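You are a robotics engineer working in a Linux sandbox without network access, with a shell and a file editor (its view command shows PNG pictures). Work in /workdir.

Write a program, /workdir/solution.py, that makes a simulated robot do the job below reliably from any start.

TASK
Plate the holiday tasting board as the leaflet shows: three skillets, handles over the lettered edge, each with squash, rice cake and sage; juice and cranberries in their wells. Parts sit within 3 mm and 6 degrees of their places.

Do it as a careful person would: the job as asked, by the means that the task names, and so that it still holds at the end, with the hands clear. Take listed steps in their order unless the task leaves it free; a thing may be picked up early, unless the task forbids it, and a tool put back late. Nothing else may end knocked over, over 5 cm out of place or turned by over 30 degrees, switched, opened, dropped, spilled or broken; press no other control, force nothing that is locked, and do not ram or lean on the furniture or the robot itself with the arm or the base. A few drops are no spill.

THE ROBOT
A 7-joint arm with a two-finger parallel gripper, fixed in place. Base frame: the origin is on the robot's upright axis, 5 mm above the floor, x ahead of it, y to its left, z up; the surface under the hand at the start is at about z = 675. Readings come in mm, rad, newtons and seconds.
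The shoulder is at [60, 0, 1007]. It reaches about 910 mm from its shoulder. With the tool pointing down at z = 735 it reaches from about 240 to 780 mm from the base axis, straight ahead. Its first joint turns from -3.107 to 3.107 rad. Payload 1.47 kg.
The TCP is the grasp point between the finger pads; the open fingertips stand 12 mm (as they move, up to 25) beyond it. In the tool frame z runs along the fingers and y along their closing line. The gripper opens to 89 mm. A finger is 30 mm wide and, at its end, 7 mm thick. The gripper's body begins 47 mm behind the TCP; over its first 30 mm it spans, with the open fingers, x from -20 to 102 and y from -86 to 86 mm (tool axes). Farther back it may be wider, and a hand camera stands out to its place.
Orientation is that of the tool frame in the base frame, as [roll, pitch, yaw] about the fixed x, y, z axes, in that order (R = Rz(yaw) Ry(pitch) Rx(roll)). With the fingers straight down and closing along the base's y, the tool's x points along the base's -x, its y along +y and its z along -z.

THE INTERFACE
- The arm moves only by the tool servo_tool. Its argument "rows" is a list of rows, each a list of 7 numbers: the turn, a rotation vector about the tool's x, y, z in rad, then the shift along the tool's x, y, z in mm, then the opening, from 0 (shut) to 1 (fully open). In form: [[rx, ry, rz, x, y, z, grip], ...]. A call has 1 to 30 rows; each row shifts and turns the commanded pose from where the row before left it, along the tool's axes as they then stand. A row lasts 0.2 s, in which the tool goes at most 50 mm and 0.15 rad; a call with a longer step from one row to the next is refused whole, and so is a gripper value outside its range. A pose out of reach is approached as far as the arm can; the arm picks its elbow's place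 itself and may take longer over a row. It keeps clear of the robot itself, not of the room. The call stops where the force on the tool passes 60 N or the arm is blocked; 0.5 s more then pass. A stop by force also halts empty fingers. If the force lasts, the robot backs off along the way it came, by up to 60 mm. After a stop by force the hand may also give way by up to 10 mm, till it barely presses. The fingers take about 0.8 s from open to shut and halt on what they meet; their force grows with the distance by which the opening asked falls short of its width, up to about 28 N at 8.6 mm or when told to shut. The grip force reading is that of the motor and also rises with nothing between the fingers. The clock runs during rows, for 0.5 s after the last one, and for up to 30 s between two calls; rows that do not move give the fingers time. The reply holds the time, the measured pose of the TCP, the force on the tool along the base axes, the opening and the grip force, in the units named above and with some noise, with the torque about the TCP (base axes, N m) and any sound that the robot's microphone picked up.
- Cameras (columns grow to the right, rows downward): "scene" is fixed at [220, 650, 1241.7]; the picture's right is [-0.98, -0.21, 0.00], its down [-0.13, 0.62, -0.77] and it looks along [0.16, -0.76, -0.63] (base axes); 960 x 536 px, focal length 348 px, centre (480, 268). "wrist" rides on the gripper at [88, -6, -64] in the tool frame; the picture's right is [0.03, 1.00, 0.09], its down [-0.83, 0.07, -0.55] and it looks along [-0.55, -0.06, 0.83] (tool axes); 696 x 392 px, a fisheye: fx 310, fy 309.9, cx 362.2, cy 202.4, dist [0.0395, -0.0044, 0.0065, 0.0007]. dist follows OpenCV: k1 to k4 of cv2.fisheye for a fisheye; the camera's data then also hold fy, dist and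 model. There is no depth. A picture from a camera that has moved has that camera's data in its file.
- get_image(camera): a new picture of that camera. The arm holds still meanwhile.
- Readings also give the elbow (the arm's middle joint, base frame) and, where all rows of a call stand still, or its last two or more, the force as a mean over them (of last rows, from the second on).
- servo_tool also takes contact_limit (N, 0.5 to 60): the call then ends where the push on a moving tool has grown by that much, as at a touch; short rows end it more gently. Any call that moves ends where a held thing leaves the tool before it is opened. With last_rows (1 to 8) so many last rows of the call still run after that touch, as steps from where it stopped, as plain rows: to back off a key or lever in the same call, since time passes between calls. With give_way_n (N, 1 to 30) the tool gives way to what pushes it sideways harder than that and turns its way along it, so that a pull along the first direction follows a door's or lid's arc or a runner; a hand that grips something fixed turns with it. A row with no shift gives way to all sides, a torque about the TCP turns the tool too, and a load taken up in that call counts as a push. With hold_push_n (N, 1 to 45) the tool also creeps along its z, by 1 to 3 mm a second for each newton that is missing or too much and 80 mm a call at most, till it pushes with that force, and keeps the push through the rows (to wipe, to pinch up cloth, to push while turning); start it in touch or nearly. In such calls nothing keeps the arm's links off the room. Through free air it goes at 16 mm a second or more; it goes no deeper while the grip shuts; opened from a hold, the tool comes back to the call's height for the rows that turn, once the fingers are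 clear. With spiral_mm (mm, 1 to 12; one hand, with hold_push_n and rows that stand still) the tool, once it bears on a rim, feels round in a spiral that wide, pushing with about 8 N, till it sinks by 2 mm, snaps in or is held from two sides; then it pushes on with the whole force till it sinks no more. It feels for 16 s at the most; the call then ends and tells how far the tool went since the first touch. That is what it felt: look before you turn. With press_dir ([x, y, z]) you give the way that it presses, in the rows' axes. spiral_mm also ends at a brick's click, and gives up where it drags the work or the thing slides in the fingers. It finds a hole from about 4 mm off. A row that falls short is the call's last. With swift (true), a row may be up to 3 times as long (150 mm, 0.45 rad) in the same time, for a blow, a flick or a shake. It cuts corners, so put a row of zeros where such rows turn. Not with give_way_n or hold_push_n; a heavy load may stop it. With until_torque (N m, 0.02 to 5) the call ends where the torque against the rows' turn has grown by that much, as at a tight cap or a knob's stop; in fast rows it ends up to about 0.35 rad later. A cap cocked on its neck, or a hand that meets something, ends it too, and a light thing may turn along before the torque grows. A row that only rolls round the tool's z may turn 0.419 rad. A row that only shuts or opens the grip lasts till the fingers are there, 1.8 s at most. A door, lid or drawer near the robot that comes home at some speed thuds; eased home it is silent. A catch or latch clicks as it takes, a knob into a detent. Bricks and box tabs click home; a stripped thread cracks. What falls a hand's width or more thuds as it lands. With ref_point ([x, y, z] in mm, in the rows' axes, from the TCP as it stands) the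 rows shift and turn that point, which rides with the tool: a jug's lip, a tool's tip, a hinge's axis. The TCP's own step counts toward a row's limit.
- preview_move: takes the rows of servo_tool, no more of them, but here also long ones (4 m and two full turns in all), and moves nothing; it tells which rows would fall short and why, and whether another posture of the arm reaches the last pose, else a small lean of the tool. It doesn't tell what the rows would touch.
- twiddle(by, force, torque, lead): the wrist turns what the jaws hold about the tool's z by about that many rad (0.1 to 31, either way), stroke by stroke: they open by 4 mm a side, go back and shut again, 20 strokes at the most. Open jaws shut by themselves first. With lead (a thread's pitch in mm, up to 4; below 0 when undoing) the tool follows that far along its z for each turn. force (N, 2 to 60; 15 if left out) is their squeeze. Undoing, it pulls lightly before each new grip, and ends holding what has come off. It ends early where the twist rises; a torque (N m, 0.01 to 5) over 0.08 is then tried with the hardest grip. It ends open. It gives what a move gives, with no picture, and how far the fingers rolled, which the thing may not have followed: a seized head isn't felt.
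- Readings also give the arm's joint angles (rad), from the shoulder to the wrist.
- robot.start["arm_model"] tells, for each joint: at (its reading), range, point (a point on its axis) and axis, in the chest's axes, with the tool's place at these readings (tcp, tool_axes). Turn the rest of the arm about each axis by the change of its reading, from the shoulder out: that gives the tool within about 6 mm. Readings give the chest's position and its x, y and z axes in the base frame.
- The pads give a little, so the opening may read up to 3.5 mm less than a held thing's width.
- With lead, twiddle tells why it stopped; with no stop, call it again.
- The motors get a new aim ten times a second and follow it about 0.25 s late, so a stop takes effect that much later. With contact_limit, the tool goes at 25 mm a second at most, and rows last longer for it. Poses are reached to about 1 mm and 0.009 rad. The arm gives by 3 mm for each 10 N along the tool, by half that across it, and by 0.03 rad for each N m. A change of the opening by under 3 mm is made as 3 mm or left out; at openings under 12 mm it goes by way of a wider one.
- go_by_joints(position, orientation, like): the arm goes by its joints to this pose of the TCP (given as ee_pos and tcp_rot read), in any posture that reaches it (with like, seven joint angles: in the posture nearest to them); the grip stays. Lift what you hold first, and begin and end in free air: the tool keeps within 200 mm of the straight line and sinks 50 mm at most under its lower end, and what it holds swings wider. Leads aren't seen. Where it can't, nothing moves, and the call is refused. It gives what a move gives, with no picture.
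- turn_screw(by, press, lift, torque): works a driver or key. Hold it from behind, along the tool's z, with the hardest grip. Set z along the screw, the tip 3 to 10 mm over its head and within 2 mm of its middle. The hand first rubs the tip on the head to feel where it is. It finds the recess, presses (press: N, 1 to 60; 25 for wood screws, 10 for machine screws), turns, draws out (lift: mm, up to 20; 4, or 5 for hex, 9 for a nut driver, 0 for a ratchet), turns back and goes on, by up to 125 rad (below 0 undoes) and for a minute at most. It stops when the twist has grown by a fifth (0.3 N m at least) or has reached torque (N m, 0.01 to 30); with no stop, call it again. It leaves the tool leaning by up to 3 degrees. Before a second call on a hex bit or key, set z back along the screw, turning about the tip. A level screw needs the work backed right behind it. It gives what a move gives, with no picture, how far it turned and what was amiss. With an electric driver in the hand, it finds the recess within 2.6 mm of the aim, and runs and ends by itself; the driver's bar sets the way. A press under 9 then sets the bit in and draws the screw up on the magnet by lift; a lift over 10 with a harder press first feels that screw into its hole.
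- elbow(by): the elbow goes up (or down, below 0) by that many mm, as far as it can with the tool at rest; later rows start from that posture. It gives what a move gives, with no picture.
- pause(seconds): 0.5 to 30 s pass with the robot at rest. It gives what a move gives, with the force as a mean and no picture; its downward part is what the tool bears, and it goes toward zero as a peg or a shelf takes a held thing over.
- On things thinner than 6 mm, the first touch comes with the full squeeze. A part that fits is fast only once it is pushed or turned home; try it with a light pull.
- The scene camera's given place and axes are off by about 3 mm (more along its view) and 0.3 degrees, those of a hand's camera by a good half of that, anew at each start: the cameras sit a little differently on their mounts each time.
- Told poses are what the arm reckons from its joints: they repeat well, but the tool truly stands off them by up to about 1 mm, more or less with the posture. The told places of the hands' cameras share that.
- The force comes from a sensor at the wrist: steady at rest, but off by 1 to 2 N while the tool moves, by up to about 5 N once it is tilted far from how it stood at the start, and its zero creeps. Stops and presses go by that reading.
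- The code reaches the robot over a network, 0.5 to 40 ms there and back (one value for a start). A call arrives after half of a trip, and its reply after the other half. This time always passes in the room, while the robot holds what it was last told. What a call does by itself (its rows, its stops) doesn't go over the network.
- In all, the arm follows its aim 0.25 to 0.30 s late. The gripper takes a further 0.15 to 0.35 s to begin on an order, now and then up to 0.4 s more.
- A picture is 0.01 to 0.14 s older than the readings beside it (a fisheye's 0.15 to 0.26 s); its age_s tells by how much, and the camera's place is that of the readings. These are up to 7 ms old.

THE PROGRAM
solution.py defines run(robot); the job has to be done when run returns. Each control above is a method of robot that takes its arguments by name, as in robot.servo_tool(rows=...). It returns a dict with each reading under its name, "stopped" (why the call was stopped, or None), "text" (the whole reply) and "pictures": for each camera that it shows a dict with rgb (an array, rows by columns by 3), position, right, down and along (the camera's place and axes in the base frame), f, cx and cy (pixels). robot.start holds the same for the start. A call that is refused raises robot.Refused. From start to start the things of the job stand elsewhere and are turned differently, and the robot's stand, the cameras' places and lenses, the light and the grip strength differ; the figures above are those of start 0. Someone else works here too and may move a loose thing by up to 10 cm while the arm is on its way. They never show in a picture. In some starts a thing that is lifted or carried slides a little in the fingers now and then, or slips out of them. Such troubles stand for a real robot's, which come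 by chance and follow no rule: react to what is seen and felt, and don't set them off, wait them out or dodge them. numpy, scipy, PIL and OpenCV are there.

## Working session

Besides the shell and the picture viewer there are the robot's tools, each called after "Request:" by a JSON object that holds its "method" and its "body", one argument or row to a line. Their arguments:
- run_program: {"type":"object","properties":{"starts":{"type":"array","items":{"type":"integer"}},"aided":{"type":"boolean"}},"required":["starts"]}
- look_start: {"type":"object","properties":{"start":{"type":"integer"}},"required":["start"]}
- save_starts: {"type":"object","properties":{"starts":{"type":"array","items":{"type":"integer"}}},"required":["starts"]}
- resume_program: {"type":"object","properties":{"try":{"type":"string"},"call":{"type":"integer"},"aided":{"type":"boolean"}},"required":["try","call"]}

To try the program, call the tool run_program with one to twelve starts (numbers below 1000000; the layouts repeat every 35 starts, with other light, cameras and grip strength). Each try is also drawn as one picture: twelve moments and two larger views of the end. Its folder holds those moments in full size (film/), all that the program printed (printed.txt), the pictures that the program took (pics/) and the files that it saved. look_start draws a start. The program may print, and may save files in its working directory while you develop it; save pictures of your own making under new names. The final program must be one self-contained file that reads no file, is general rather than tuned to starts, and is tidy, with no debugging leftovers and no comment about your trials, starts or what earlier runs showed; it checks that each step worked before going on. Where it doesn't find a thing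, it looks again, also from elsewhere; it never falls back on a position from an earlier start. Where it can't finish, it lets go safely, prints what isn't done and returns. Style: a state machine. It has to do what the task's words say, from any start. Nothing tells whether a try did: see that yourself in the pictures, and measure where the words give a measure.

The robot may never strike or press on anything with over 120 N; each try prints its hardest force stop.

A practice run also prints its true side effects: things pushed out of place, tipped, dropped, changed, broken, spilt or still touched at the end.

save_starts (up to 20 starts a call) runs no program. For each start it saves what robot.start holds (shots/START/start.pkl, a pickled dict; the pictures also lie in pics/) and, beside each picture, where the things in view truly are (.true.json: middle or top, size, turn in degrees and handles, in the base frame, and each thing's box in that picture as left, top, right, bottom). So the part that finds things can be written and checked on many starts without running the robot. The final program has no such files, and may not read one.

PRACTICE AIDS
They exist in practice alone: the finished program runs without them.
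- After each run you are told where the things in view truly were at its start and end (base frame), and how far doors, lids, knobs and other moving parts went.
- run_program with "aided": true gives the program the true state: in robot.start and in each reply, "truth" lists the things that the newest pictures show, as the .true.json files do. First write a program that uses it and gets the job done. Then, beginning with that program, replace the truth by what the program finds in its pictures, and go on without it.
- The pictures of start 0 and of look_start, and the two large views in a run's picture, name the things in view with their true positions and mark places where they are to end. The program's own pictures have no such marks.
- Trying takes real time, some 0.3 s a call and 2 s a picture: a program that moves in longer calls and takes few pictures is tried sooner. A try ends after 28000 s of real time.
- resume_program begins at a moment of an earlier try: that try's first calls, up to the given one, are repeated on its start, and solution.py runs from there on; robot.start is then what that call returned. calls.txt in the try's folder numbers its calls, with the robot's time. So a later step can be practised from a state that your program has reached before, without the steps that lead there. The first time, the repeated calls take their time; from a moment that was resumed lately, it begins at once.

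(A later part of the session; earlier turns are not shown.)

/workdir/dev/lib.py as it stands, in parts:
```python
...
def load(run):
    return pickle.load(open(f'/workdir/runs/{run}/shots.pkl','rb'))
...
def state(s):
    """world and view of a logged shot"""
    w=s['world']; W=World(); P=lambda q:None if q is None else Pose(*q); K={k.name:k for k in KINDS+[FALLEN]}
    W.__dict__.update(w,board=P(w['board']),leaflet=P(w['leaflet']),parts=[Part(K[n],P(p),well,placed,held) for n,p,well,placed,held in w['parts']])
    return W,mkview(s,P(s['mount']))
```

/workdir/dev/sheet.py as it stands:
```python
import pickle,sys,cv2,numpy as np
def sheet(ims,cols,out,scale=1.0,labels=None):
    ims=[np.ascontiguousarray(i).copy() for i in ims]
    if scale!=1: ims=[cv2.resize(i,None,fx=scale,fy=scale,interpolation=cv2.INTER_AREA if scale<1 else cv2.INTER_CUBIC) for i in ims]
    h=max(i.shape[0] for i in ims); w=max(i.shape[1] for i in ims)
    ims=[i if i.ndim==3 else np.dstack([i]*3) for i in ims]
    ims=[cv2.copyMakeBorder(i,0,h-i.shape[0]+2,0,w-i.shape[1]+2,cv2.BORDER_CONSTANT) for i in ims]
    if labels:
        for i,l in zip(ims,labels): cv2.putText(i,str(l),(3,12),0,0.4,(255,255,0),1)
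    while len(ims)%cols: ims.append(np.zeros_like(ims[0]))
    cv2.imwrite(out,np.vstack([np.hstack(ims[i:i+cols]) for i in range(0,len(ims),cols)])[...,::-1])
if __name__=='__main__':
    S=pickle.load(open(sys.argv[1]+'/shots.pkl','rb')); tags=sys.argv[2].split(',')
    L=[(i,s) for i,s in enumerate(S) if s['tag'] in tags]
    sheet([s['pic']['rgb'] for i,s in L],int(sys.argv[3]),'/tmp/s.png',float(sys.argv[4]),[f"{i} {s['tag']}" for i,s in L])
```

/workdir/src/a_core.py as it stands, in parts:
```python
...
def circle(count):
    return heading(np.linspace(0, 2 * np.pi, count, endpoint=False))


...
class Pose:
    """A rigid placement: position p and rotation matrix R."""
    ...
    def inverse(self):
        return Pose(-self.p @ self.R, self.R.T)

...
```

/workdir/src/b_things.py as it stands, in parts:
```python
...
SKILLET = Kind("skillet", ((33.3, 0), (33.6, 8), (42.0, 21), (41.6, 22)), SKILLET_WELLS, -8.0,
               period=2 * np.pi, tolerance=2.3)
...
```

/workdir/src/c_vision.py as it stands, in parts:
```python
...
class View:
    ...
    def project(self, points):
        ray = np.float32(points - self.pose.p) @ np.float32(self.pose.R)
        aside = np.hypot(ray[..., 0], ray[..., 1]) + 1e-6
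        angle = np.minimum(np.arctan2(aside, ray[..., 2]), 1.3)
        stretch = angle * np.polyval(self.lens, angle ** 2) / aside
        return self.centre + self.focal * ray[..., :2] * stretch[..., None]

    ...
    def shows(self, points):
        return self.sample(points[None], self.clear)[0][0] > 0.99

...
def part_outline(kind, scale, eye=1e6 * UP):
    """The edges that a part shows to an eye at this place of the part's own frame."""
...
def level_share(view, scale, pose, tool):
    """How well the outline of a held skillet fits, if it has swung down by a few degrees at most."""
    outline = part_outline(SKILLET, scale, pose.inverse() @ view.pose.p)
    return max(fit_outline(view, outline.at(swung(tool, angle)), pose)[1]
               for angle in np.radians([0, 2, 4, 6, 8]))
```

```bash
cd /workdir && cat src/d_plan.py
```

```text
# ---------------------------------------------------------------------------------- planning

PAD_HALF_WIDTH = 15.0


@lru_cache
def finger_points(opening):
    """Points on both fingers, in the tool frame."""
    inner, tip = opening / 2, tip_length(opening)
    across = np.linspace(-PAD_HALF_WIDTH, PAD_HALF_WIDTH, 5)
    one = np.vstack([grid(across, [inner, inner + 7], [tip, tip - 8]),
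                     grid(across, [inner, inner + 12], [tip - 17, tip - 28]),
                     grid(across[::2], [inner + 18], [tip - 40])])
    return np.vstack([one, one * [1, -1, 1]])


@lru_cache
def body_points(opening):
    """Points on the finger links, the gripper's body, the camera and the wrist."""
    inner, tip = opening / 2, tip_length(opening)
    link = np.vstack([grid([-20, 0, 20], [inner + 30], [tip - 53]),
                      grid([-20, 0, 20], [inner + 42, max(inner + 42, 68)], [-47])])
    ring = circle(24)
    return np.vstack([link, link * [1, -1, 1],
                      grid(np.linspace(-20, 20, 4), np.linspace(-40, 40, 7), [-47]),
                      grid(np.linspace(30, 106, 7), np.linspace(-28, 28, 5), [-47]),
                      grid([110], np.linspace(-28, 28, 5), [-75, -100]),
                      ring * [40, 54, 0] - [0, 0, 72], ring * [44, 54, 0] - [0, 0, 110],
                      ring * 50 - [0, 0, 160], ring * 55 - [0, 0, 220], ring * 60 - [0, 0, 290]])


def hand_points(opening):
    return np.vstack([finger_points(opening), body_points(opening)])


def hand_shapes(opening):
    """The pieces of the hand that its camera sees, each as a set of points."""
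    inner, tip = opening / 2, tip_length(opening)
    across = [-PAD_HALF_WIDTH, PAD_HALF_WIDTH + 1]
    knuckle = grid(across, [inner, inner + 19], [tip - 42])
    pad = np.vstack([grid(across, [inner, inner + 8], [tip + 1]),
                     grid(across, [inner + 13], [tip - 15]), knuckle])
    link = np.vstack([knuckle, grid([-20, 20], [inner + 34], [tip - 53]),
                      grid([-20, 20], [0.4 * inner, inner + 44], [-47]),
                      grid([-20, 20], [0, 70], [-75])])
    palm = grid([-22, 26], [-45, 0, 45], [-50, -75])
    return [pad, link, pad * [1, -1, 1], link * [1, -1, 1], palm]


@dataclass
class Hold:
    """One way to hold a part."""
    tool: Pose    # the tool in the part's frame
    width: float  # expected width between the pads
    gap: float    # how much wider the fingers stand as they come
    cost: float
    slack: float = 10.0  # how much wider they stand as they go
    drop: float = 0.0    # how far over its seat the part is let go


def pad_hold(point, yaw, pitch, width, gap, cost=0.0, **release):
    """The pads close on the upright line through point and reach down to its height."""
    R = tool_pose([0, 0, 0], yaw, pitch).R
    corner = -PAD_HALF_WIDTH * np.sign(pitch)
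    on_line = R @ [corner * min(abs(pitch) / 0.7, 0.85), 0, tip_length(width)]
    lowest = R @ [corner, 0, tip_length(width)]
    tool = Pose(point - np.array([on_line[0], on_line[1], lowest[2]]), R)
    return Hold(tool, width, gap, cost + 4 * abs(pitch) + 6 * pitch ** 2, **release)


def handle_hold(world, side, pitch):
    """The handle holds level only between pads that reach deep, and as near the pan as they can.

    With a positive pitch the fingers point toward the pan. Their tips just clear the board's edge.
    """
    ahead, rise = PAD_HALF_WIDTH * np.cos(pitch), PAD_HALF_WIDTH * abs(np.sin(pitch))
    distance = 45.5 * world.wide + ahead + max(0.0, -20 * np.tan(pitch))
    over_edge = (BOARD_HALF[1] + SKILLET_WELLS[0][1] + 1) * world.wide - distance
    height = rise + 2.0
    if pitch >= 0:
        height = max(height, -SKILLET.seat * world.tall + 0.8 + max(0.0, over_edge) * np.tan(pitch))
    R = tool_pose(0 * UP, side * np.pi / 2, side * pitch).R
    width = 17.3 * world.wide
    return Hold(Pose([0, -distance, height] - tip_length(width) * R[:, 2], R), width, 16,
                4 * abs(pitch) + 6 * pitch ** 2)


def rim_hold(world, side, angle):
    """The pads pinch the skillet's leaning wall."""
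    R = tool_pose(0 * UP, angle + side * np.pi / 2, 0, side * np.arctan(0.81 * world.wide / world.tall)).R
    wall = world.scale * (36 * heading(angle) + 12 * UP)
    return Hold(Pose(wall - tip_length(6) * R[:, 2], R), 5.6 * world.wide, 12, 10.0)


def holds(world, part):
    kind, wide, tall = part.kind, world.wide, world.tall
    over_rim = (TRAY_RIM - TRAY_FLOOR) * tall + 1.5
    if kind is SKILLET:
        return ([handle_hold(world, side, pitch) for pitch in (0, .1, .2, .3, .4, .5, .6, .75, .9,
                                                               -.2, -.35, -.5, -.65) for side in (1, -1)]
                + [rim_hold(world, side, angle) for angle in np.radians(np.arange(-45, 226, 15))
                   for side in (1, -1)])
    if kind is FALLEN:
        return [pad_hold(4 * UP, 0, -pitch, 34.5 * wide, 14, -6 * pitch)
                for pitch in (0.35, 0.45, 0.55)]
    if kind is SQUASH:
        # Beside a squash, the skillet's wall leaves room for the fingertips only near the top.
        over_wall = 12.7 * tall
        height, gap = ((over_wall, 3.5) if world.over_board(part.pose.p)
                       else (max(over_rim, 16 * tall - 6), 9))
        return [pad_hold(height * UP, 0, pitch, 48.1 * wide, gap, 10 * pitch,
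                         slack=2.8, drop=max(0.0, over_wall - height))
                for pitch in np.arange(0, 0.61, 0.1)]
    if kind is RICE:
        return [pad_hold((over_rim + 0.5) * UP, 0, pitch, 38.0 * wide, 10)
                for pitch in np.arange(0, 0.73, 0.12)]
    if kind is SAGE:
        return [pad_hold(over_rim * UP, np.pi / 4 + skew, pitch,
                         wide * np.hypot(10.3 * np.cos(skew), 15.1 * np.sin(skew)), 12, 6 * abs(skew))
                for skew in np.radians(np.arange(-75, 91, 15)) for pitch in np.arange(0, 0.73, 0.12)]
    if kind is POT:
        return [pad_hold(18 * tall * UP, 0, pitch, 50.5 * wide, 12)
                for pitch in np.arange(0, 1.06, 0.15)]
    return [pad_hold(73 * tall * UP, 0, pitch, 19.3 * wide, 16) for pitch in np.arange(0, 1.06, 0.15)]


def same_poses(kind, pose):
    """All poses in which the part looks as it does in this one."""
    turns = np.arange(0, 2 * np.pi - 1e-6, kind.period or np.pi / 12)
    return [pose @ upright([0, 0, 0], turn) for turn in turns]


def approach(pose, distance):
    """The pose from which the fingers go straight in: from above, in the plane of the pads."""
    closing = pose.R[:, 1]
    way = UP - (UP @ closing) * closing
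    return pose.shifted(distance * way / norm(way))


def posture_cost(pose, headroom=0.0):
    """How awkward the pose is for the arm; infinite if it is out of reach."""
    spare = min(spare_reach(pose), spare_reach(pose.shifted(headroom * UP)))
    twist = abs(tool_angles(pose)[0])
    cramp = min(norm(wrist_centre(pose)[:2]), span(pose @ [105, 0, -60]))
    if spare < 0 or twist > 3.3 or cramp < 105 or pose.tilt < np.radians(108):
        return np.inf
    return (2 * max(0, 1 - spare / 30) + 20 * max(0, twist - 2.6) ** 2 + 0.1 * twist
            + 3 * max(0, 1 - (cramp - 105) / 100))


def grasp_cost(pose, opening, obstacles):
    cost = posture_cost(pose, headroom=45)
    if not np.isfinite(cost):
        return cost
    aside, above = obstacles.gaps(pose @ finger_points(opening))
    finger_room = aside[above < 0.5].min(initial=50)
    body_room = obstacles.clearance(pose @ body_points(opening))
    if finger_room < 1 or body_room < 2:
        return np.inf
    return cost + 8 * max(0, 1 - finger_room / 10) ** 2 + 8 * max(0, 1 - body_room / 25) ** 2


@dataclass
class Plan:
    hold: Hold
    pick: Pose  # of the tool
    put: Pose
    well: int   # None if the part is only set aside
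    cost: float


def targets(world, part, well):
    """Poses of the part at that well, or else at free places from which it is easy to take."""
    if well is not None:
        return same_poses(part.kind, world.place(part.kind, well))
    kind = BOTTLE if part.kind is FALLEN else part.kind
    spots = world.tray_spots if kind.food else world.table_spots
    obstacles = world.obstacles(without=part)
    points = part_points(world, kind) * [1.2, 1.2, 1] + 5 * UP
    found = []
    for i, a in enumerate(spots):
        for b in spots[i:]:
            for yaw in part.pose.yaw + np.arange(12) * np.pi / 6:
                pose = upright((a + b) / 2, yaw)
                if 330 < span(pose.p) < 620 and obstacles.clearance(pose @ points) > 4:
                    found.append(pose @ world.stood_up if part.kind is FALLEN else pose)
    return found


def put_costs(hold, poses, obstacles):
    """The cost and the tool's pose for each of the part's poses that the hold allows."""
    puts = [(pose @ hold.tool).shifted(hold.drop * UP) for pose in poses]
    costs = [grasp_cost(put, hold.width + hold.slack, obstacles) for put in puts]
    return [(cost, put) for cost, put in zip(costs, puts) if np.isfinite(cost)]


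def best_plan(world, part, well):
    """The easiest way to bring the part to that well, or aside; None if there is none."""
    obstacles, poses = world.obstacles(without=part), targets(world, part, well)
    best = None
    for hold in sorted(holds(world, part), key=lambda hold: hold.cost):
        if best is not None and hold.cost > best.cost:
            break
        picks = [pose @ hold.tool for pose in same_poses(part.kind, part.pose)]
        picks = [(grasp_cost(pick, hold.width + hold.gap, obstacles) + failure_cost(part, pick), pick)
                 for pick in picks]
        picks = [(cost, pick) for cost, pick in picks if np.isfinite(cost)]
        for put_cost, put in put_costs(hold, poses, obstacles) if picks else []:
            for pick_cost, pick in picks:
                cost = hold.cost + put_cost + pick_cost + 0.15 * abs(wrap(put.yaw - pick.yaw))
                if best is None or cost < best.cost:
                    best = Plan(hold, pick, put, well, cost)
    return best


def failure_cost(part, pick):
    return sum(6.0 for failed in part.failed_grasps
               if norm(failed.p - pick.p) < 25 and np.abs(failed.R - pick.R).max() < 0.3)


def route(start, goal, points, obstacles, margin=14.0):
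    """Waypoints round the base from start to goal, as low as the things in the way allow."""
    a, b = (np.array([span(pose.p), azimuth(pose.p), pose.p[2], *tool_angles(pose)])
            for pose in (start, goal))
    d = b - a
    travel = np.hypot(d[0], d[1] * max(a[0], b[0]))
    count = int(max(travel / 42, (abs(d[1] + d[3]) + norm(d[4:])) / 0.14)) + 1

    def waypoint(t, z):
        distance, angle, _, yaw, pitch, roll = a + t * d
        pose = tool_pose(polar(distance, angle, z), angle + yaw, pitch, roll)
        for _ in range(60):
            if spare_reach(pose) >= (0 if 0 < t < 1 else -4):
                break
            pose = pose.shifted(-5 * heading(angle))
        return pose

    steps = np.linspace(0, 1, count + 1)
    heights = a[2] + steps * d[2]
    if travel > 2 or count > 1:
        for _ in range(2):
            lifts = [obstacles.lift_needed(waypoint(t, z) @ points, 18.0, margin)
                     for t, z in zip(steps, heights)]
            heights = np.maximum(heights, ndimage.maximum_filter1d(heights + lifts, 3))
    return [waypoint(t, z) for t, z in zip(steps, heights)] + [goal]


CAMERA_IN_TOOL = np.array([88.0, 0.0, -67.0])
SIGHT_IN_TOOL = np.array([-np.sin(0.33), 0.0, np.cos(0.33)])  # passes well clear of the fingers


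def viewpoint(point, distance, yaw, points, obstacles):
    """A tool pose that shows the point from about that distance and yaw, from above if it can."""
    found = []
    for turn in np.radians(np.arange(-150, 181, 30)):
        for pitch in (0.3, 0.1, 0.45, 0.6, 0.8, 1.0):
            for farther in (0, 35, 70, 130):
                R = tool_pose([0, 0, 0], yaw + turn, pitch).R
                pose = Pose(point - R @ (CAMERA_IN_TOOL + (distance + farther) * SIGHT_IN_TOOL), R)
                cost = 0.5 * posture_cost(pose) + 1.5 * abs(turn) + 4 * abs(pitch - 0.3) + farther / 40
                if np.isfinite(cost):
                    found.append((cost, pose))
    for _, pose in sorted(found, key=lambda option: option[0]):
        if obstacles.clearance(pose @ points) > 20:
            return pose
    raise Setback("there is no place to look from")
```

```bash
cd /workdir && cat src/e_job.py
```

```text
# --------------------------------------------------------------------------------------- job

SWEEP_STEP = np.radians(15)
ANGLE_TOLERANCE = np.radians(3.5)
LIMIT, ANGLE_LIMIT = 2.8, np.radians(5)
MOST_TRIES, MOST_SETBACKS = 8, 40


class State(Enum):
    SURVEY = auto()
    CALIBRATE = auto()
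    TAKE_STOCK = auto()
    CHOOSE = auto()
    LOOK = auto()
    SEARCH = auto()
    GRASP = auto()
    CARRY = auto()
    FIND_BOARD = auto()
    SET_DOWN = auto()
    SET_ASIDE = auto()
    CHECK = auto()
    INSPECT = auto()
    DONE = auto()


class Job:
    """The state machine: each state is the method of its name, and returns the next state."""

    def __init__(self, robot):
        self.robot = robot
        self.arm = Arm(robot)
        self.world = World()
        self.home = self.arm.pose
        self.world.table = self.home.p[2] - 200
        self.mount = Pose()    # how the camera sits off its told pose
        self.sweep_views = {}
        self.part = None       # the part in work, with its well and plan
        self.well = None
        self.plan = None
        self.inspections = 0
        self.setbacks = 0

    def run(self):
        state = State.SURVEY
        while state is not State.DONE and self.setbacks < MOST_SETBACKS:
            try:
                state = getattr(self, state.name.lower())()
            except (Setback, self.robot.Refused) as setback:
                print(f"{state.name}: {setback}")
                state = self.recover()
        self.finish()

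    # ---- moving and looking

    @property
    def holding(self):
        return self.part is not None and self.part.held

    def moving_points(self):
        """The hand and what it holds, in the tool frame."""
        points = hand_points(self.arm.asked_opening)
        if not self.holding:
            return points
        tool, held = self.plan.hold.tool, part_points(self.world, self.part.kind)
        angles = (0.0, 0.7, 1.4) if self.part.dangles else ()
        held = np.vstack([held] + [swung(tool, angle) @ held for angle in angles])
        return np.vstack([points, tool.inverse() @ held])

    def rest_pose(self, angle):
        return tool_pose(polar(450, angle, self.world.table + 260), angle, 0.2)

    def travel(self, goal, settle=0):
        arm = self.arm
        obstacles = self.world.obstacles(without=self.part if self.holding else None)
        way = route(arm.aim, goal, self.moving_points(), obstacles)
        far = norm(goal.p - arm.aim.p) > 200
        if not self.holding and (arm.twisted and far or not arm.can_reach(way)):
            clear = polar(min(span(arm.aim.p), 490), azimuth(arm.aim.p), self.world.table + 230)
            arm.move(route(arm.aim, Pose(clear, arm.aim.R), self.moving_points(), obstacles))
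            arm.raise_elbow(self.rest_pose(azimuth(goal.p)))
            way = route(arm.aim, goal, self.moving_points(), obstacles)
        if not arm.move(way, settle=settle):
            raise Setback(f"the hand did not get there: {arm.stopped}")

    def picture(self, of_held=False):
        hidden = hand_shapes(self.arm.opening)
        if self.holding and not of_held:
            hidden.append(self.plan.hold.tool.inverse() @ (1.1 * part_points(self.world, self.part.kind)))
        return View(self.robot.get_image(camera="wrist")["pictures"]["wrist"], self.mount,
                    [self.arm.pose @ points for points in hidden])

    def look_at(self, point, distance, yaw):
        points = np.vstack([self.moving_points(), hand_points(FULL_OPENING)])
        obstacles = self.world.obstacles(without=self.part if self.holding else None)
        self.travel(viewpoint(point, distance, yaw, points, obstacles), settle=2)
        if not self.holding and self.arm.asked_opening < FULL_OPENING:
            self.arm.set_opening(FULL_OPENING)
        return self.picture()

    def look_at_part(self, kind, pose, yaw):
        return self.look_at(self.world.middle(kind, pose), 180 if kind.food else 230, yaw)

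    def sweep(self, middle, half_angle):
        """Adds views on a zigzag round the base, near and far by turns, and returns them all."""
        low, high = np.rint(np.clip(middle + np.radians([-half_angle, half_angle]), -2.1, 2.1) / SWEEP_STEP)
        steps = [step for step in range(int(low), int(high) + 1) if step not in self.sweep_views]
        if azimuth(self.arm.pose.p) > middle:
            steps.reverse()
        for step in steps:
            distance, pitch = (410, 0.42) if step % 2 else (530, 0.75)
            angle = step * SWEEP_STEP
            self.travel(tool_pose(polar(distance, angle, self.world.table + 230), angle, pitch), settle=2)
            self.sweep_views[step] = self.picture()
        return list(self.sweep_views.values())

    # ---- finding out what is where

    def survey(self):
        world, angle = self.world, azimuth(self.home.p)
        world.table, world.board = self.home.p[2] - 230, None
        self.sweep_views = {}
        self.arm.asked_opening = FULL_OPENING
        self.arm.raise_elbow(self.rest_pose(angle))
        for half_angle in (45, 75, 120):
            views = self.sweep(angle, half_angle)
            table = find_table(views)
            score, board, wide = find_board(views, polar(300, angle, table + 20), 760,
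                                            np.arange(0.86, 1.22, 0.02))
            if score > 0.4:
                world.table, world.board, world.wide = table, board, wide
                return State.CALIBRATE
        raise Setback("the board is not to be seen")

    def calibrate(self):
        world = self.world
        views = [view for view in self.sweep(azimuth(world.board.p), 55)
                 if view.shows(world.board @ board_outline(world.wide).points).mean() > 0.5
                 and norm((view.pose.p - world.board.p)[:2]) < 250]
        views += [self.look_at(world.board.p, 300, azimuth(world.board.p) + turn) for turn in (-2, 0, 2)]
        world.board, world.wide, self.mount, worst = calibrate(views, world.board, world.wide, False)
        if worst > 0.6:
            raise Setback("the views of the board do not agree")
        board = world.board.at_height(self.feel_board())
        if abs(board.p[2] - world.board.p[2]) > 3:
            raise Setback("the board is not felt where it was seen")
        world.board, world.wide, self.mount, _ = calibrate(views, board, world.wide, True)
        for view in self.sweep_views.values():
            view.pose = view.told @ self.mount
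        return State.TAKE_STOCK

    def feel_board(self):
        """The height of the board's top, by a light touch between the wells."""
        arm, board = self.arm, self.world.board
        arm.set_opening(18.0)
        spot = board @ (self.world.wide * np.array([48.0, 22.0, 0.0]))
        yaw = azimuth(spot) + wrap(board.yaw - azimuth(spot), np.pi)
        touching = tool_pose(spot + tip_length(arm.opening) * UP, yaw)
        self.travel(touching.shifted(25 * UP))
        if arm.move([touching.shifted(4 * UP)], step=5, touch=4, settle=1):
            arm.move([touching.shifted(-6 * UP)], step=0.6, touch=2)
        height = arm.pose.p[2] - tip_length(arm.opening)
        arm.move([touching.shifted(150 * UP)])
        return height

    def take_stock(self):
        world = self.world
        for half_angle in (55, 85, 110):
            views = self.sweep(azimuth(world.board.p), half_angle)
            world.tall = measure_tall(views, world.board, world.wide)
            world.table = world.board.p[2] - BOARD_THICKNESS * world.tall
            _, world.leaflet, world.leaflet_width = find_leaflet(views, world)
            world.parts = []
            for kind in (BOTTLE, SKILLET, POT, SQUASH, SAGE, RICE):
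                ground = world.board.at_height(world.ground(kind)).p
                for score, pose in find_parts(views, kind, world.scale, ground, 760, 2.0):
                    if (score > 0.55 and len(world.of_kind(kind)) < len(kind.wells)
                            and world.obstacles().clearance(pose @ np.array([10 * UP])) > 5):
                        world.parts.append(Part(kind, pose))
            if len(world.parts) == sum(len(kind.wells) for kind in KINDS):
                break
            self.sweep_views = {}
        world.tray_spots = [part.pose.p for part in world.parts if part.kind.food]
        world.table_spots = [part.pose.p for part in world.parts if not part.kind.food]
        return State.CHOOSE

    def choose(self):
        """Takes up the first place, in the leaflet's order, that is still to be filled."""
        for kind in KINDS:
            for well in range(len(kind.wells)):
                tasks = [task for task in self.tasks(kind, well) if task[0].tries < MOST_TRIES]
                if tasks:
                    self.part, self.well = min(tasks, key=lambda task: self.effort(*task))
                    return State.LOOK
        self.part = None
        return State.INSPECT

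    def tasks(self, kind, well):
        """The moves, as (part, well), of which any one is the next step toward filling this place."""
        world = self.world
        layers = STACK if kind in STACK else [kind]
        below, above = layers[:layers.index(kind)], layers[layers.index(kind) + 1:]
        if world.is_filled(kind, well) or not all(world.is_filled(k, well) for k in below):
            return []
        on_top = [world.at_well(k, well) for k in above if world.at_well(k, well)]
        if on_top:
            return [(on_top[-1], None)]
        if world.at_well(kind, well):
            return [(world.at_well(kind, well), well)]
        fallen = [(part, None) for part in world.of_kind(FALLEN) if kind is BOTTLE]
        return fallen + [(part, well) for part in world.of_kind(kind) if part.well is None]

    def effort(self, part, well):
        plan = best_plan(self.world, part, well)
        return (100 if plan is None else plan.cost) + span(part.pose.p) / 500 + 2 * part.tries

    def make_plan(self):
        """Straight to the well if that is easy enough, else by way of a free place."""
        direct = None if self.well is None else best_plan(self.world, self.part, self.well)
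        if direct is not None and direct.cost < 12:
            return direct
        aside = best_plan(self.world, self.part, None)
        return aside if direct is None or aside is not None and aside.cost + 6 < direct.cost else direct

    def look(self):
        """Measures the part from close by, and notes what else has been moved."""
        part = self.part
        part.tries += 1
        plan = self.make_plan()
        expected = part.pose
        view = self.look_at_part(part.kind, expected, plan.pick.yaw if plan else azimuth(expected.p))
        self.note_moved_parts(view)
        if apart(part.pose, expected) > 25:
            return State.LOOK
        if not self.measure(view, part, 25):
            return State.SEARCH
        self.plan = self.make_plan()
        if self.plan is None:
            raise Setback(f"there is no way to take the {part.kind.name}")
        return State.GRASP

    def measure(self, view, part, within):
        """Updates the part's pose, if the view shows it that near to where it is thought to be."""
        scale = self.world.scale
        for _, pose in find_parts([view], part.kind, scale, part.pose.p, within + 110, 1.0):
            if apart(pose, part.pose) < within:
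                pose, share = measure_part(view, part.kind, scale, pose)
                if share > 0.45:
                    part.pose = pose
                    return True
        return False

    def note_moved_parts(self, view):
        world = self.world
        for kind in KINDS:
            loose = [part for part in world.of_kind(kind) if part.well is None]
            if not loose:
                continue
            ground = view.pose.at_height(world.ground(kind)).p
            found = find_parts([view], kind, world.scale, ground, 260, 1.5)
            for score, pose in found:
                missing = [part for part in loose if apart(part.pose, pose) < 130
                           and all(apart(part.pose, seen) > 10 for _, seen in found)]
                if (score > 0.72 and missing and not world.over_board(pose.p)
                        and all(apart(part.pose, pose) > 10 for part in world.parts)):
                    min(missing, key=lambda part: apart(part.pose, pose)).pose = pose

    def search(self):
        """Looks for the part round where it was last, then all over the table."""
        world, part = self.world, self.part
        print(f"SEARCH: the {part.kind.name} is not where it was")
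        part.well, part.placed = None, False
        angle = azimuth(part.pose.p)
        last = polar(np.clip(span(part.pose.p), 300, 700), angle, world.table)
        views = [self.look_at(last + side * heading(angle + np.pi / 2), 320, angle) for side in (-70, 70)]
        found = find_stray(views, world, part, 280)
        if found is None:
            self.sweep_views = {}
            found = find_stray(self.sweep(azimuth(world.board.p), 85), world, part, 900)
        if found is None:
            part.tries += 3
        else:
            part.kind, part.pose = found
        return State.CHOOSE

    def find_board(self):
        """Measures anew where the board is."""
        world = self.world
        for _ in range(3):
            view = self.look_at(world.board.p, 330, azimuth(world.board.p))
            if self.board_stayed(view):
                break
            score, pose = find_moved_board([view], world)
            if score > 0.35:
                world.move_board(pose)
                world.move_board(fit_outline(view, bare_board_outline(view, world), pose)[0])
        else:
            raise Setback("the board is not to be found")
        return self.aim_at(self.well) if self.holding else State.CHOOSE

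    def board_stayed(self, view):
        board = self.world.board
        pose, share = fit_outline(view, bare_board_outline(view, self.world), board)
        return share > 0.5 and apart(pose, board) < 2 and abs(wrap(pose.yaw - board.yaw)) < 0.02

    # ---- handling a part

    def grasp(self):
        arm, part, hold, pick = self.arm, self.part, self.plan.hold, self.plan.pick
        part.failed_grasps.append(pick)
        arm.set_opening(hold.width + hold.gap)
        self.travel(approach(pick, 32))
        arm.move([pick], step=5, touch=4, settle=1)
        if norm(arm.pose.p - pick.p) > 2.5:
            raise Setback(f"the fingers met something on their way to the {part.kind.name}")
        if part.kind.gentle:
            arm.grip_gently(hold.width)
        else:
            arm.set_opening(hold.width - 9)
        if not arm.gripping or abs(arm.opening - hold.width) > 4:
            arm.set_opening(max(arm.opening, hold.width) + hold.gap)
            raise Setback(f"the fingers did not get hold of the {part.kind.name}")
        part.held, part.well, part.placed = True, None, False
        if not arm.move([approach(pick, 25)], step=12, settle=2):
            raise Setback(f"the {part.kind.name} was not lifted: {arm.stopped}")
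        if part.kind is SKILLET and not self.skillet_is_level():
            arm.move([pick], step=3, touch=6)
            self.let_go(part.pose.p[2], None)
            raise Setback("the skillet does not stay level in this hold")
        part.failed_grasps.pop()
        return State.CARRY

    def skillet_is_level(self):
        tool = self.plan.hold.tool
        pose = self.arm.pose @ tool.inverse()
        return level_share(self.picture(of_held=True), self.world.scale, pose, tool) > 0.3

    def carry(self):
        """Takes the part over its place; a skillet, which can swing down, is watched on the way."""
        arm, part = self.arm, self.part
        way = route(arm.aim, self.hover_pose(), self.moving_points(), self.world.obstacles(without=part),
                    margin=20.0 if part.kind is SKILLET else 14.0)
        for leg in np.array_split(way, len(way) // 3 + 1 if part.kind is SKILLET else 1):
            if not arm.move(list(leg), step=30, settle=2) or not arm.gripping:
                raise Setback(f"the {part.kind.name} did not get there: {arm.stopped}")
            if part.kind is SKILLET and not self.skillet_is_level():
                part.dangles = True
                raise Setback("the skillet has swung down in the fingers")
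        if self.plan.well is not None and not self.board_stayed(self.picture()):
            return State.FIND_BOARD
        return State.SET_DOWN

    def hover_pose(self):
        put = self.plan.put
        if not self.part.dangles:
            return put.shifted((28 if self.part.kind is SKILLET else 24) * UP)
        pan = (put @ self.plan.hold.tool.inverse()).p
        return Pose([pan[0], pan[1], put.p[2] + 120], put.R)

    def aim_at(self, well):
        """Plans anew where the held part goes, and takes it there."""
        world, plan = self.world, self.plan
        puts = put_costs(plan.hold, targets(world, self.part, well), world.obstacles(without=self.part))
        if not puts:
            raise Setback(f"there is no way to set the {self.part.kind.name} down")
        plan.well = well
        _, plan.put = min(puts, key=lambda put: put[0] + 0.15 * abs(wrap(put[1].yaw - self.arm.pose.yaw)))
        self.travel(self.hover_pose(), settle=2)
        return State.SET_DOWN

    def set_aside(self):
        return self.aim_at(None)

    def set_down(self):
        part, plan = self.part, self.plan
        if part.dangles:
            self.arm.move([plan.put.shifted(14 * UP)], step=5, touch=8)
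        height = self.lower(plan.put)
        if plan.well is not None and not part.kind.food and height > 4:
            self.feel_for_well(height)
        elif height > 12:
            raise Setback(f"something is in the way of the {part.kind.name}")
        if part.kind is FALLEN:
            part.kind, plan.hold.tool = BOTTLE, self.world.stood_up @ plan.hold.tool
        self.let_go((plan.put @ plan.hold.tool.inverse()).p[2] - plan.hold.drop, plan.well)
        return State.CHOOSE if plan.well is None else State.CHECK

    def let_go(self, height, well):
        arm, part, hold = self.arm, self.part, self.plan.hold
        rested = arm.pose @ hold.tool.inverse()
        arm.set_opening(arm.opening + hold.slack)
        part.pose = upright(rested.p, rested.yaw).at_height(height)
        part.held, part.dangles, part.well = False, False, well
        arm.move([approach(arm.aim, max(30.0, part.kind.height * self.world.tall + 35 - hold.tool.p[2]))],
                 step=12)

    def lower(self, put):
        """Lowers the held part till it touches; returns how far over put the tool then is."""
        arm, kind, hold = self.arm, self.part.kind, self.plan.hold
        if arm.move([put.shifted((6 if kind.food else 12) * UP)], step=5, touch=3, settle=1):
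            arm.move([put.shifted((0 if hold.drop else -4) * UP)],
                     step=0.8 if kind.gentle else 1.5, touch=1.5 if kind.gentle else 3)
        if not arm.gripping and arm.pose.p[2] - put.p[2] > 4:
            raise Setback(f"the {kind.name} is no longer in the fingers")
        return arm.pose.p[2] - put.p[2]

    def feel_for_well(self, first_height):
        """The part touched early: it bears on the well's rim, or has slid down in the fingers."""
        arm, put = self.arm, self.plan.put
        along = np.cross(put.R[:, 1], UP)
        along /= norm(along)
        felt = [(first_height, put)]
        for ahead, aside in ((2.5, 0), (-2.5, 0), (5, 0), (-5, 0), (0, 2), (0, -2), (8, 0), (-8, 0)):
            tried = put.shifted(ahead * along + aside * np.cross(UP, along))
            arm.move([arm.aim.at_height(put.p[2] + 24), tried.shifted(24 * UP)], step=12)
            felt.append((self.lower(tried), tried))
            lowest, best = min(felt, key=lambda touch: touch[0])
            if max(height for height, _ in felt) - lowest > 3:
                if best is not tried:
                    arm.move([arm.aim.at_height(put.p[2] + 24), best.shifted(24 * UP)], step=12)
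                    if self.lower(best) > lowest + 2:
                        continue
                return
        raise Setback(f"the {self.part.kind.name} does not go into its well")

    def check(self):
        world, part = self.world, self.part
        view = self.look_at_part(part.kind, part.pose, self.arm.pose.yaw)
        if not self.measure(view, part, 12):
            return State.SEARCH
        distance, angle = world.error(part)
        if part.tries < 4:
            part.placed = distance < part.kind.tolerance and angle < ANGLE_TOLERANCE
        else:
            part.placed = distance < LIMIT and angle < ANGLE_LIMIT
        return State.CHOOSE

    def inspect(self):
        """Looks once more at every place, since a later step may have disturbed it."""
        world = self.world
        self.inspections += 1
        if self.inspections > 3 or not any(part.placed for part in world.parts):
            return State.DONE
        self.find_board()
        for layers in (STACK, [POT], [BOTTLE]):
            for well in range(len(layers[0].wells)):
                parts = [world.at_well(kind, well) for kind in layers if world.is_filled(kind, well)]
                if not parts:
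                    continue
                self.part = parts[-1]
                view = self.look_at_part(self.part.kind, self.part.pose, azimuth(self.part.pose.p))
                if not self.measure(view, self.part, 12):
                    return State.SEARCH
                for part in parts:
                    pose, share = measure_part(view, part.kind, world.scale, part.pose)
                    if share > 0.55:
                        part.pose = pose
                    distance, angle = world.error(part)
                    part.placed = distance < LIMIT and angle < ANGLE_LIMIT
                if not all(part.placed for part in parts):
                    return State.CHOOSE
        return State.DONE

    # ---- when a step fails, and at the end

    def recover(self):
        arm, part = self.arm, self.part
        self.setbacks += 1 if self.world.parts else MOST_SETBACKS / 4
        lost = self.holding and not arm.gripping
        if lost:
            fallen = arm.pose @ self.plan.hold.tool.inverse()
            part.held = part.dangles = False
            part.pose = upright(fallen.p, fallen.yaw).at_height(self.world.ground(part.kind))
            arm.set_opening(self.plan.hold.width + self.plan.hold.slack)
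        self.rise()
        if not self.world.parts:
            return State.SURVEY
        return State.SEARCH if lost else State.SET_ASIDE if self.holding else State.CHOOSE

    def rise(self):
        lift = self.world.table + (110 if self.holding else 170) - self.arm.aim.p[2]
        self.arm.move([self.arm.aim.shifted(np.clip(lift, 10, 60) * UP)], step=12)

    def finish(self):
        arm, world = self.arm, self.world
        if self.holding:
            arm.move([arm.aim.at_height(world.table)], step=3, touch=3)
            arm.set_opening(arm.opening + 10)
            self.part.held = False
            self.rise()
        try:
            self.travel(self.rest_pose(azimuth(arm.pose.p)))
        except (Setback, self.robot.Refused) as setback:
            print(f"The hand is not at its rest: {setback}")
        undone = [f"{kind.name} {well + 1}" for kind in KINDS for well in range(len(kind.wells))
                  if not world.is_filled(kind, well)]
        print("Not done: " + ", ".join(undone) if undone else "The board is plated.")


def run(robot):
    Job(robot).run()
```

```bash
cd /workdir && cat dev/lib.py dev/logwrap.py dev/t3.py dev/show.py dev/ed.py dev/plantest.py
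```

```text
import pickle,sys,time,glob
sys.path.insert(0,'/workdir/dev')
from sheet import sheet
for f in sorted(glob.glob('/workdir/src/*.py')): exec(compile(open(f).read(),f,'exec'))
np.set_printoptions(precision=2,suppress=True,linewidth=200)
NAMES={SKILLET:'skillet',SQUASH:'squash',RICE:'rice',SAGE:'sage',BOTTLE:'bottle',POT:'pot'}
def load(run):
    return pickle.load(open(f'/workdir/runs/{run}/shots.pkl','rb'))
def mkview(s,mount=Pose()):
    T=Pose(s['p'],s['R']); return View(s['pic'],mount,[T@h for h in hand_shapes(s['opening'])])
def truepose(k,t,wide):
    P=upright([*t['centre'][:2],t['foot_top_z'][0]+(0.8 if k is SAGE else 0)],np.radians(t['yaw']))
    return P@Pose([0,21.8*wide,0]) if k is SKILLET else P
def torgb(c):
    l,r,y=np.moveaxis(c,-1,0); g=l-(r-y)/3
    return np.clip(np.exp(np.stack([g+r,g,g-y],-1))-8,0,255).astype(np.uint8)
def state(s):
    """world and view of a logged shot"""
    w=s['world']; W=World(); P=lambda q:None if q is None else Pose(*q); K={k.name:k for k in KINDS+[FALLEN]}
    W.__dict__.update(w,board=P(w['board']),leaflet=P(w['leaflet']),parts=[Part(K[n],P(p),well,placed,held) for n,p,well,placed,held in w['parts']])
    return W,mkview(s,P(s['mount']))


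# ---- dev logging
import pickle, traceback, time
np.set_printoptions(precision=1,suppress=True,linewidth=200)
NAMES={SKILLET:'skillet',SQUASH:'squash',RICE:'rice',SAGE:'sage',BOTTLE:'bottle',POT:'pot',FALLEN:'bottle'}
SHOTS=[]; LOG=[]
def log(*a): LOG.append(' '.join(('%.2f'%x if isinstance(x,(float,np.floating)) else str(x)) for x in a))
def spy(name,show):
    f=globals()[name]
    def g(*a,**k):
        r=f(*a,**k); log('   ',name,*show(r,*a)); return r
    globals()[name]=g
spy('find_table',lambda r,*a:[r]); spy('find_board',lambda r,*a:[r[0],r[1].p,np.degrees(r[1].yaw),r[2]*320])
spy('calibrate',lambda r,*a:[len(a[0]),r[0].p,np.degrees(r[0].yaw),r[1]*320,r[2].p,Rotation.from_matrix(r[2].R).as_rotvec()*1e3,r[3]])
spy('measure_tall',lambda r,*a:[r and r*86]); spy('find_leaflet',lambda r,*a:[r[0],r[1].p,np.degrees(r[1].yaw),r[2]])
spy('find_stray',lambda r,*a:[r and (r[0].name,r[1].p,round(np.degrees(r[1].yaw)))]); spy('level_share',lambda r,*a:[r]); spy('find_moved_board',lambda r,*a:[r[0],r[1].p,np.degrees(r[1].yaw)])
class Counted:
    def __init__(s,robot): s.r=robot; s.n=0; s.start=robot.start; s.Refused=robot.Refused; s.truth=robot.start.get('truth'); s.last=None
    def __getattr__(s,name):
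        f=getattr(s.r,name)
        def g(**k):
            s.n+=1; o=f(**k); s.last=o
            if o.get('truth'): s.truth=o['truth']
            if name=='go_by_joints': log('    go_by_joints',np.array(o['joint angles']))
            if name=='preview_move' and 'row' in str(o.get('would fall short','')): log('    preview',o['text'][:200].replace('\n',' '))
            if o.get('stopped'): log('    stop',s.n,o['stopped'][:70],np.array(o['ee_pos']),np.array(o['ft_force']))
            return o
        return g
class DevJob(Job):
    def true(s,kind,pose):
        L=[t for t in s.robot.truth or [] if NAMES[kind] in t['name']]
        if not L: return ['-']
        def tp(t):
            P=upright([*t['centre'][:2],t['foot_top_z'][0]+(0.8 if kind is SAGE else 0)],np.radians(t['yaw']))
            return P@Pose([0,21.8*s.world.wide,0]) if kind is SKILLET else P
        t=min(L,key=lambda t:norm(tp(t).p-pose.p)); q=tp(t)
        return [q.p-pose.p,round(np.degrees(wrap(q.yaw-pose.yaw,kind.period))) if kind.period else '','tilt',t['tilt']]
    def picture(s,**k):
        v=Job.picture(s,**k); w=s.world; P=lambda q:None if q is None else (q.p,q.R)
        SHOTS.append(dict(tag=s.tag,call=s.robot.n,pic=s.robot.last['pictures']['wrist'],truth=s.robot.truth,p=s.arm.pose.p,R=s.arm.pose.R,opening=s.arm.opening,kind=s.part and s.part.kind.name,
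            part=s.part and w.parts.index(s.part),mount=P(s.mount),hold=s.holding and P(s.plan.hold.tool),
            world=dict(table=w.table,board=P(w.board),leaflet=P(w.leaflet),leaflet_width=w.leaflet_width,wide=w.wide,tall=w.tall,parts=[(q.kind.name,P(q.pose),q.well,q.placed,q.held) for q in w.parts])))
        return v
    def board_stayed(s,view):
        o=bare_board_outline(view,s.world); pose,share=fit_outline(view,o,s.world.board); r=Job.board_stayed(s,view)
        log('    board_stayed',r,view.shows(pose@o.points).sum(),share,pose.p-s.world.board.p,np.degrees(wrap(pose.yaw-s.world.board.yaw))); return r
def wrap_state(name):
    def g(s):
        s.tag=name; log(name.upper(),'call',s.robot.n,'shot',len(SHOTS),s.part.kind.name if s.part and name!='choose' else '')
        try: r=getattr(Job,name)(s)
        except Exception as e: log('  !!',repr(e)[:200]); raise
        p=s.part; a=s.arm
        if name=='take_stock':
            for q in s.world.parts: log('   ',q.kind.name,q.pose.p,*s.true(q.kind,q.pose))
        if name=='look' and r is State.GRASP: log('    seen',p.pose.p,'true',*s.true(p.kind,p.pose),'r',round(span(s.plan.pick.p)),'cost',s.plan.cost,tool_angles(s.plan.pick),tool_angles(s.plan.put),s.plan.well)
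        if name=='grasp': log('    width',s.plan.hold.width,a.opening,'ask',a.asked_opening,'N',a.squeeze)
        if name=='carry': log('    inhand',*s.true(p.kind,a.pose@s.plan.hold.tool.inverse()),a.opening,a.squeeze)
        if name=='check' and p.well is not None: e=s.world.error(p); log('    RESULT',p.kind.name,p.placed,e[0],np.degrees(e[1]),p.pose.p-s.world.place(p.kind,p.well).p,'true',*s.true(p.kind,s.world.place(p.kind,p.well)))
        if name=='inspect':
            for q in s.world.parts:
                if q.well is not None: e=s.world.error(q); log('    FINAL',q.kind.name,q.placed,e[0],np.degrees(e[1]),'true',*s.true(q.kind,s.world.place(q.kind,q.well)))
        return r
    setattr(DevJob,name,g)
for st in State:
    if st is not State.DONE: wrap_state(st.name.lower())
def _lower(s,put):
    h=Job.lower(s,put); log('    lower',s.arm.pose.p-put.p,s.arm.squeeze); return h
DevJob.lower=_lower
_so=Arm.set_opening
def _so2(s,o):
    _so(s,o)
    if s.squeeze>0.3: log('    grip',o,s.opening,s.squeeze)
Arm.set_opening=_so2
def run(robot):
    t=time.process_time(); job=DevJob(Counted(robot))
    try: job.run()
    except Exception: print(traceback.format_exc()[-900:])
    finally:
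        log('cpu',time.process_time()-t); open('log.txt','w').write('\n'.join(LOG)+'\n'); pickle.dump(SHOTS,open('shots.pkl','wb'))
from lib import *
for run in ('010_start1','011_start5','011_start7'):
    S=load(run); T=S[0]['truth']
    p,yaw,wide,mp,mR=pickle.load(open(f'/tmp/{run}.cal','rb')); V=[mkview(s,Pose(mp,mR)) for s in S if s['tag'] in('survey',)]
    print(run,measure_tall(V,upright(p,yaw),wide)*86,T[2]['size'])
for run in ('012_start2','012_start3'):
    S=load(run); k=[i for i,s in enumerate(S) if s['tag']=='look'][0]; W,_=state(S[k]); V=[mkview(s,Pose(*S[k]['mount'])) for s in S[:k-3]]
    print(run,measure_tall(V,W.board,W.wide)*86,S[0]['truth'][2]['size'])
    for i,s in enumerate(S):
        if s['tag']=='carry' and s['kind']=='skillet':
            W,v=state(s); tool=Pose(*s['hold']); print('  level',i,level_share(v,W.scale,Pose(s['p'],s['R'])@tool.inverse(),tool))
        if s['tag'] in('look','check') and run[-1]=='2':
            W,v=state(s); part=W.parts[s['part']]; F=[f for f in find_parts([v],part.kind,W.scale,part.pose.p,130,1.0) if apart(f[1],part.pose)<25]
            if not F: print('  miss',i,s['kind'])
import pickle,sys
sys.path.insert(0,'/workdir/dev')
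from sheet import sheet
# usage: show.py run:shot,shot run:shot ... [cols scale]
ims=[];lab=[];A=[a for a in sys.argv[1:] if ':' in a];B=[a for a in sys.argv[1:] if ':' not in a]
for a in A:
    r,ix=a.split(':'); S=pickle.load(open(f'/workdir/runs/{r}/shots.pkl','rb'))
    for i in map(int,ix.split(',')): ims.append(S[i]['pic']['rgb']); lab.append(f"{r} {i} {S[i]['tag']} {S[i].get('kind')}")
sheet(ims,int(B[0]) if B else 3,'/tmp/s.png',float(B[1]) if B else 0.7,lab)
def edit(p,*pairs):
    p='/workdir/'+p; s=open(p).read()
    for a,b in pairs:
        if isinstance(a,tuple):
            i=s.index(a[0]); j=len(s) if a[1] is None else s.index(a[1],i); s=s[:i]+b+s[j:]
        else:
            assert s.count(a)==1,(p,a,s.count(a)); s=s.replace(a,b)
    open(p,'w').write(s)
import sys,json,time; sys.path.insert(0,'.')
from solution import *
NAMES={SKILLET:'skillet',SQUASH:'squash',RICE:'rice',SAGE:'sage',BOTTLE:'bottle',POT:'pot'}
for s in range(25):
    T0=json.load(open(f'shots/{s}/pics/000_scene.true.json'))['things']; W=World()
    b=T0[0]; W.wide=b['size'][0]/320; W.tall=T0[2]['size'][2]/86; W.table=b['foot_top_z'][0]
    W.board=upright([*b['centre'][:2],W.table+22*W.tall],np.radians(b['yaw']))
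    def topose(k,t):
        P=upright([*t['centre'][:2],t['foot_top_z'][0]+(0.8 if k is SAGE else 0)],np.radians(t['yaw']))
        return P@Pose([0,21.8*W.wide,0]) if k is SKILLET else P
    for k in KINDS: W.parts+=[Part(k,topose(k,t)) for t in T0 if NAMES[k] in t['name']]
    out=[];t0=time.time()
    for k in KINDS:
        for well,part in enumerate(W.of_kind(k)):
            P=plans(W,part,[(t,0) for t in same_poses(k,W.place(k,well))])
            if not P: out.append(f'NONE {k.name} r{span(part.pose.p):.0f}')
            elif P[0].cost>7: a=tool_angles(P[0].pick); out.append(f'{k.name[:4]} r{span(part.pose.p):.0f} c{P[0].cost:.0f} p{a[1]:.2f} ro{a[2]:.1f};')
            part.pose=W.place(k,well); part.placed=True
    print(s,round(time.time()-t0),*out)
```

```bash
cd /workdir/dev && cat > t4.py <<'EOF'
from lib import *
ims=[];lab=[]
for run in ('012_start2','012_start3'):
    S=load(run)
    for i,s in enumerate(S):
        if s['tag']=='carry' and s['kind']=='skillet':
            W,v=state(s); tool=Pose(*s['hold']); pose=Pose(s['p'],s['R'])@tool.inverse()
            im=s['pic']['rgb'].copy()
            o=part_outline(SKILLET,W.scale,pose.inverse()@v.pose.p).at(pose)
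            vis=v.shows(o.points)
            for p,k in zip(v.project(o.points),vis): cv2.circle(im,(int(p[0]),int(p[1])),1,(0,255,0) if k else (255,0,0),-1)
            ims.append(im); lab.append(f'{run} {i} {level_share(v,W.scale,pose,tool):.2f} {vis.sum()}')
sheet(ims[:9],3,'/tmp/s.png',0.8,lab[:9])
EOF
python t4.py
```

```text
(no output)
```

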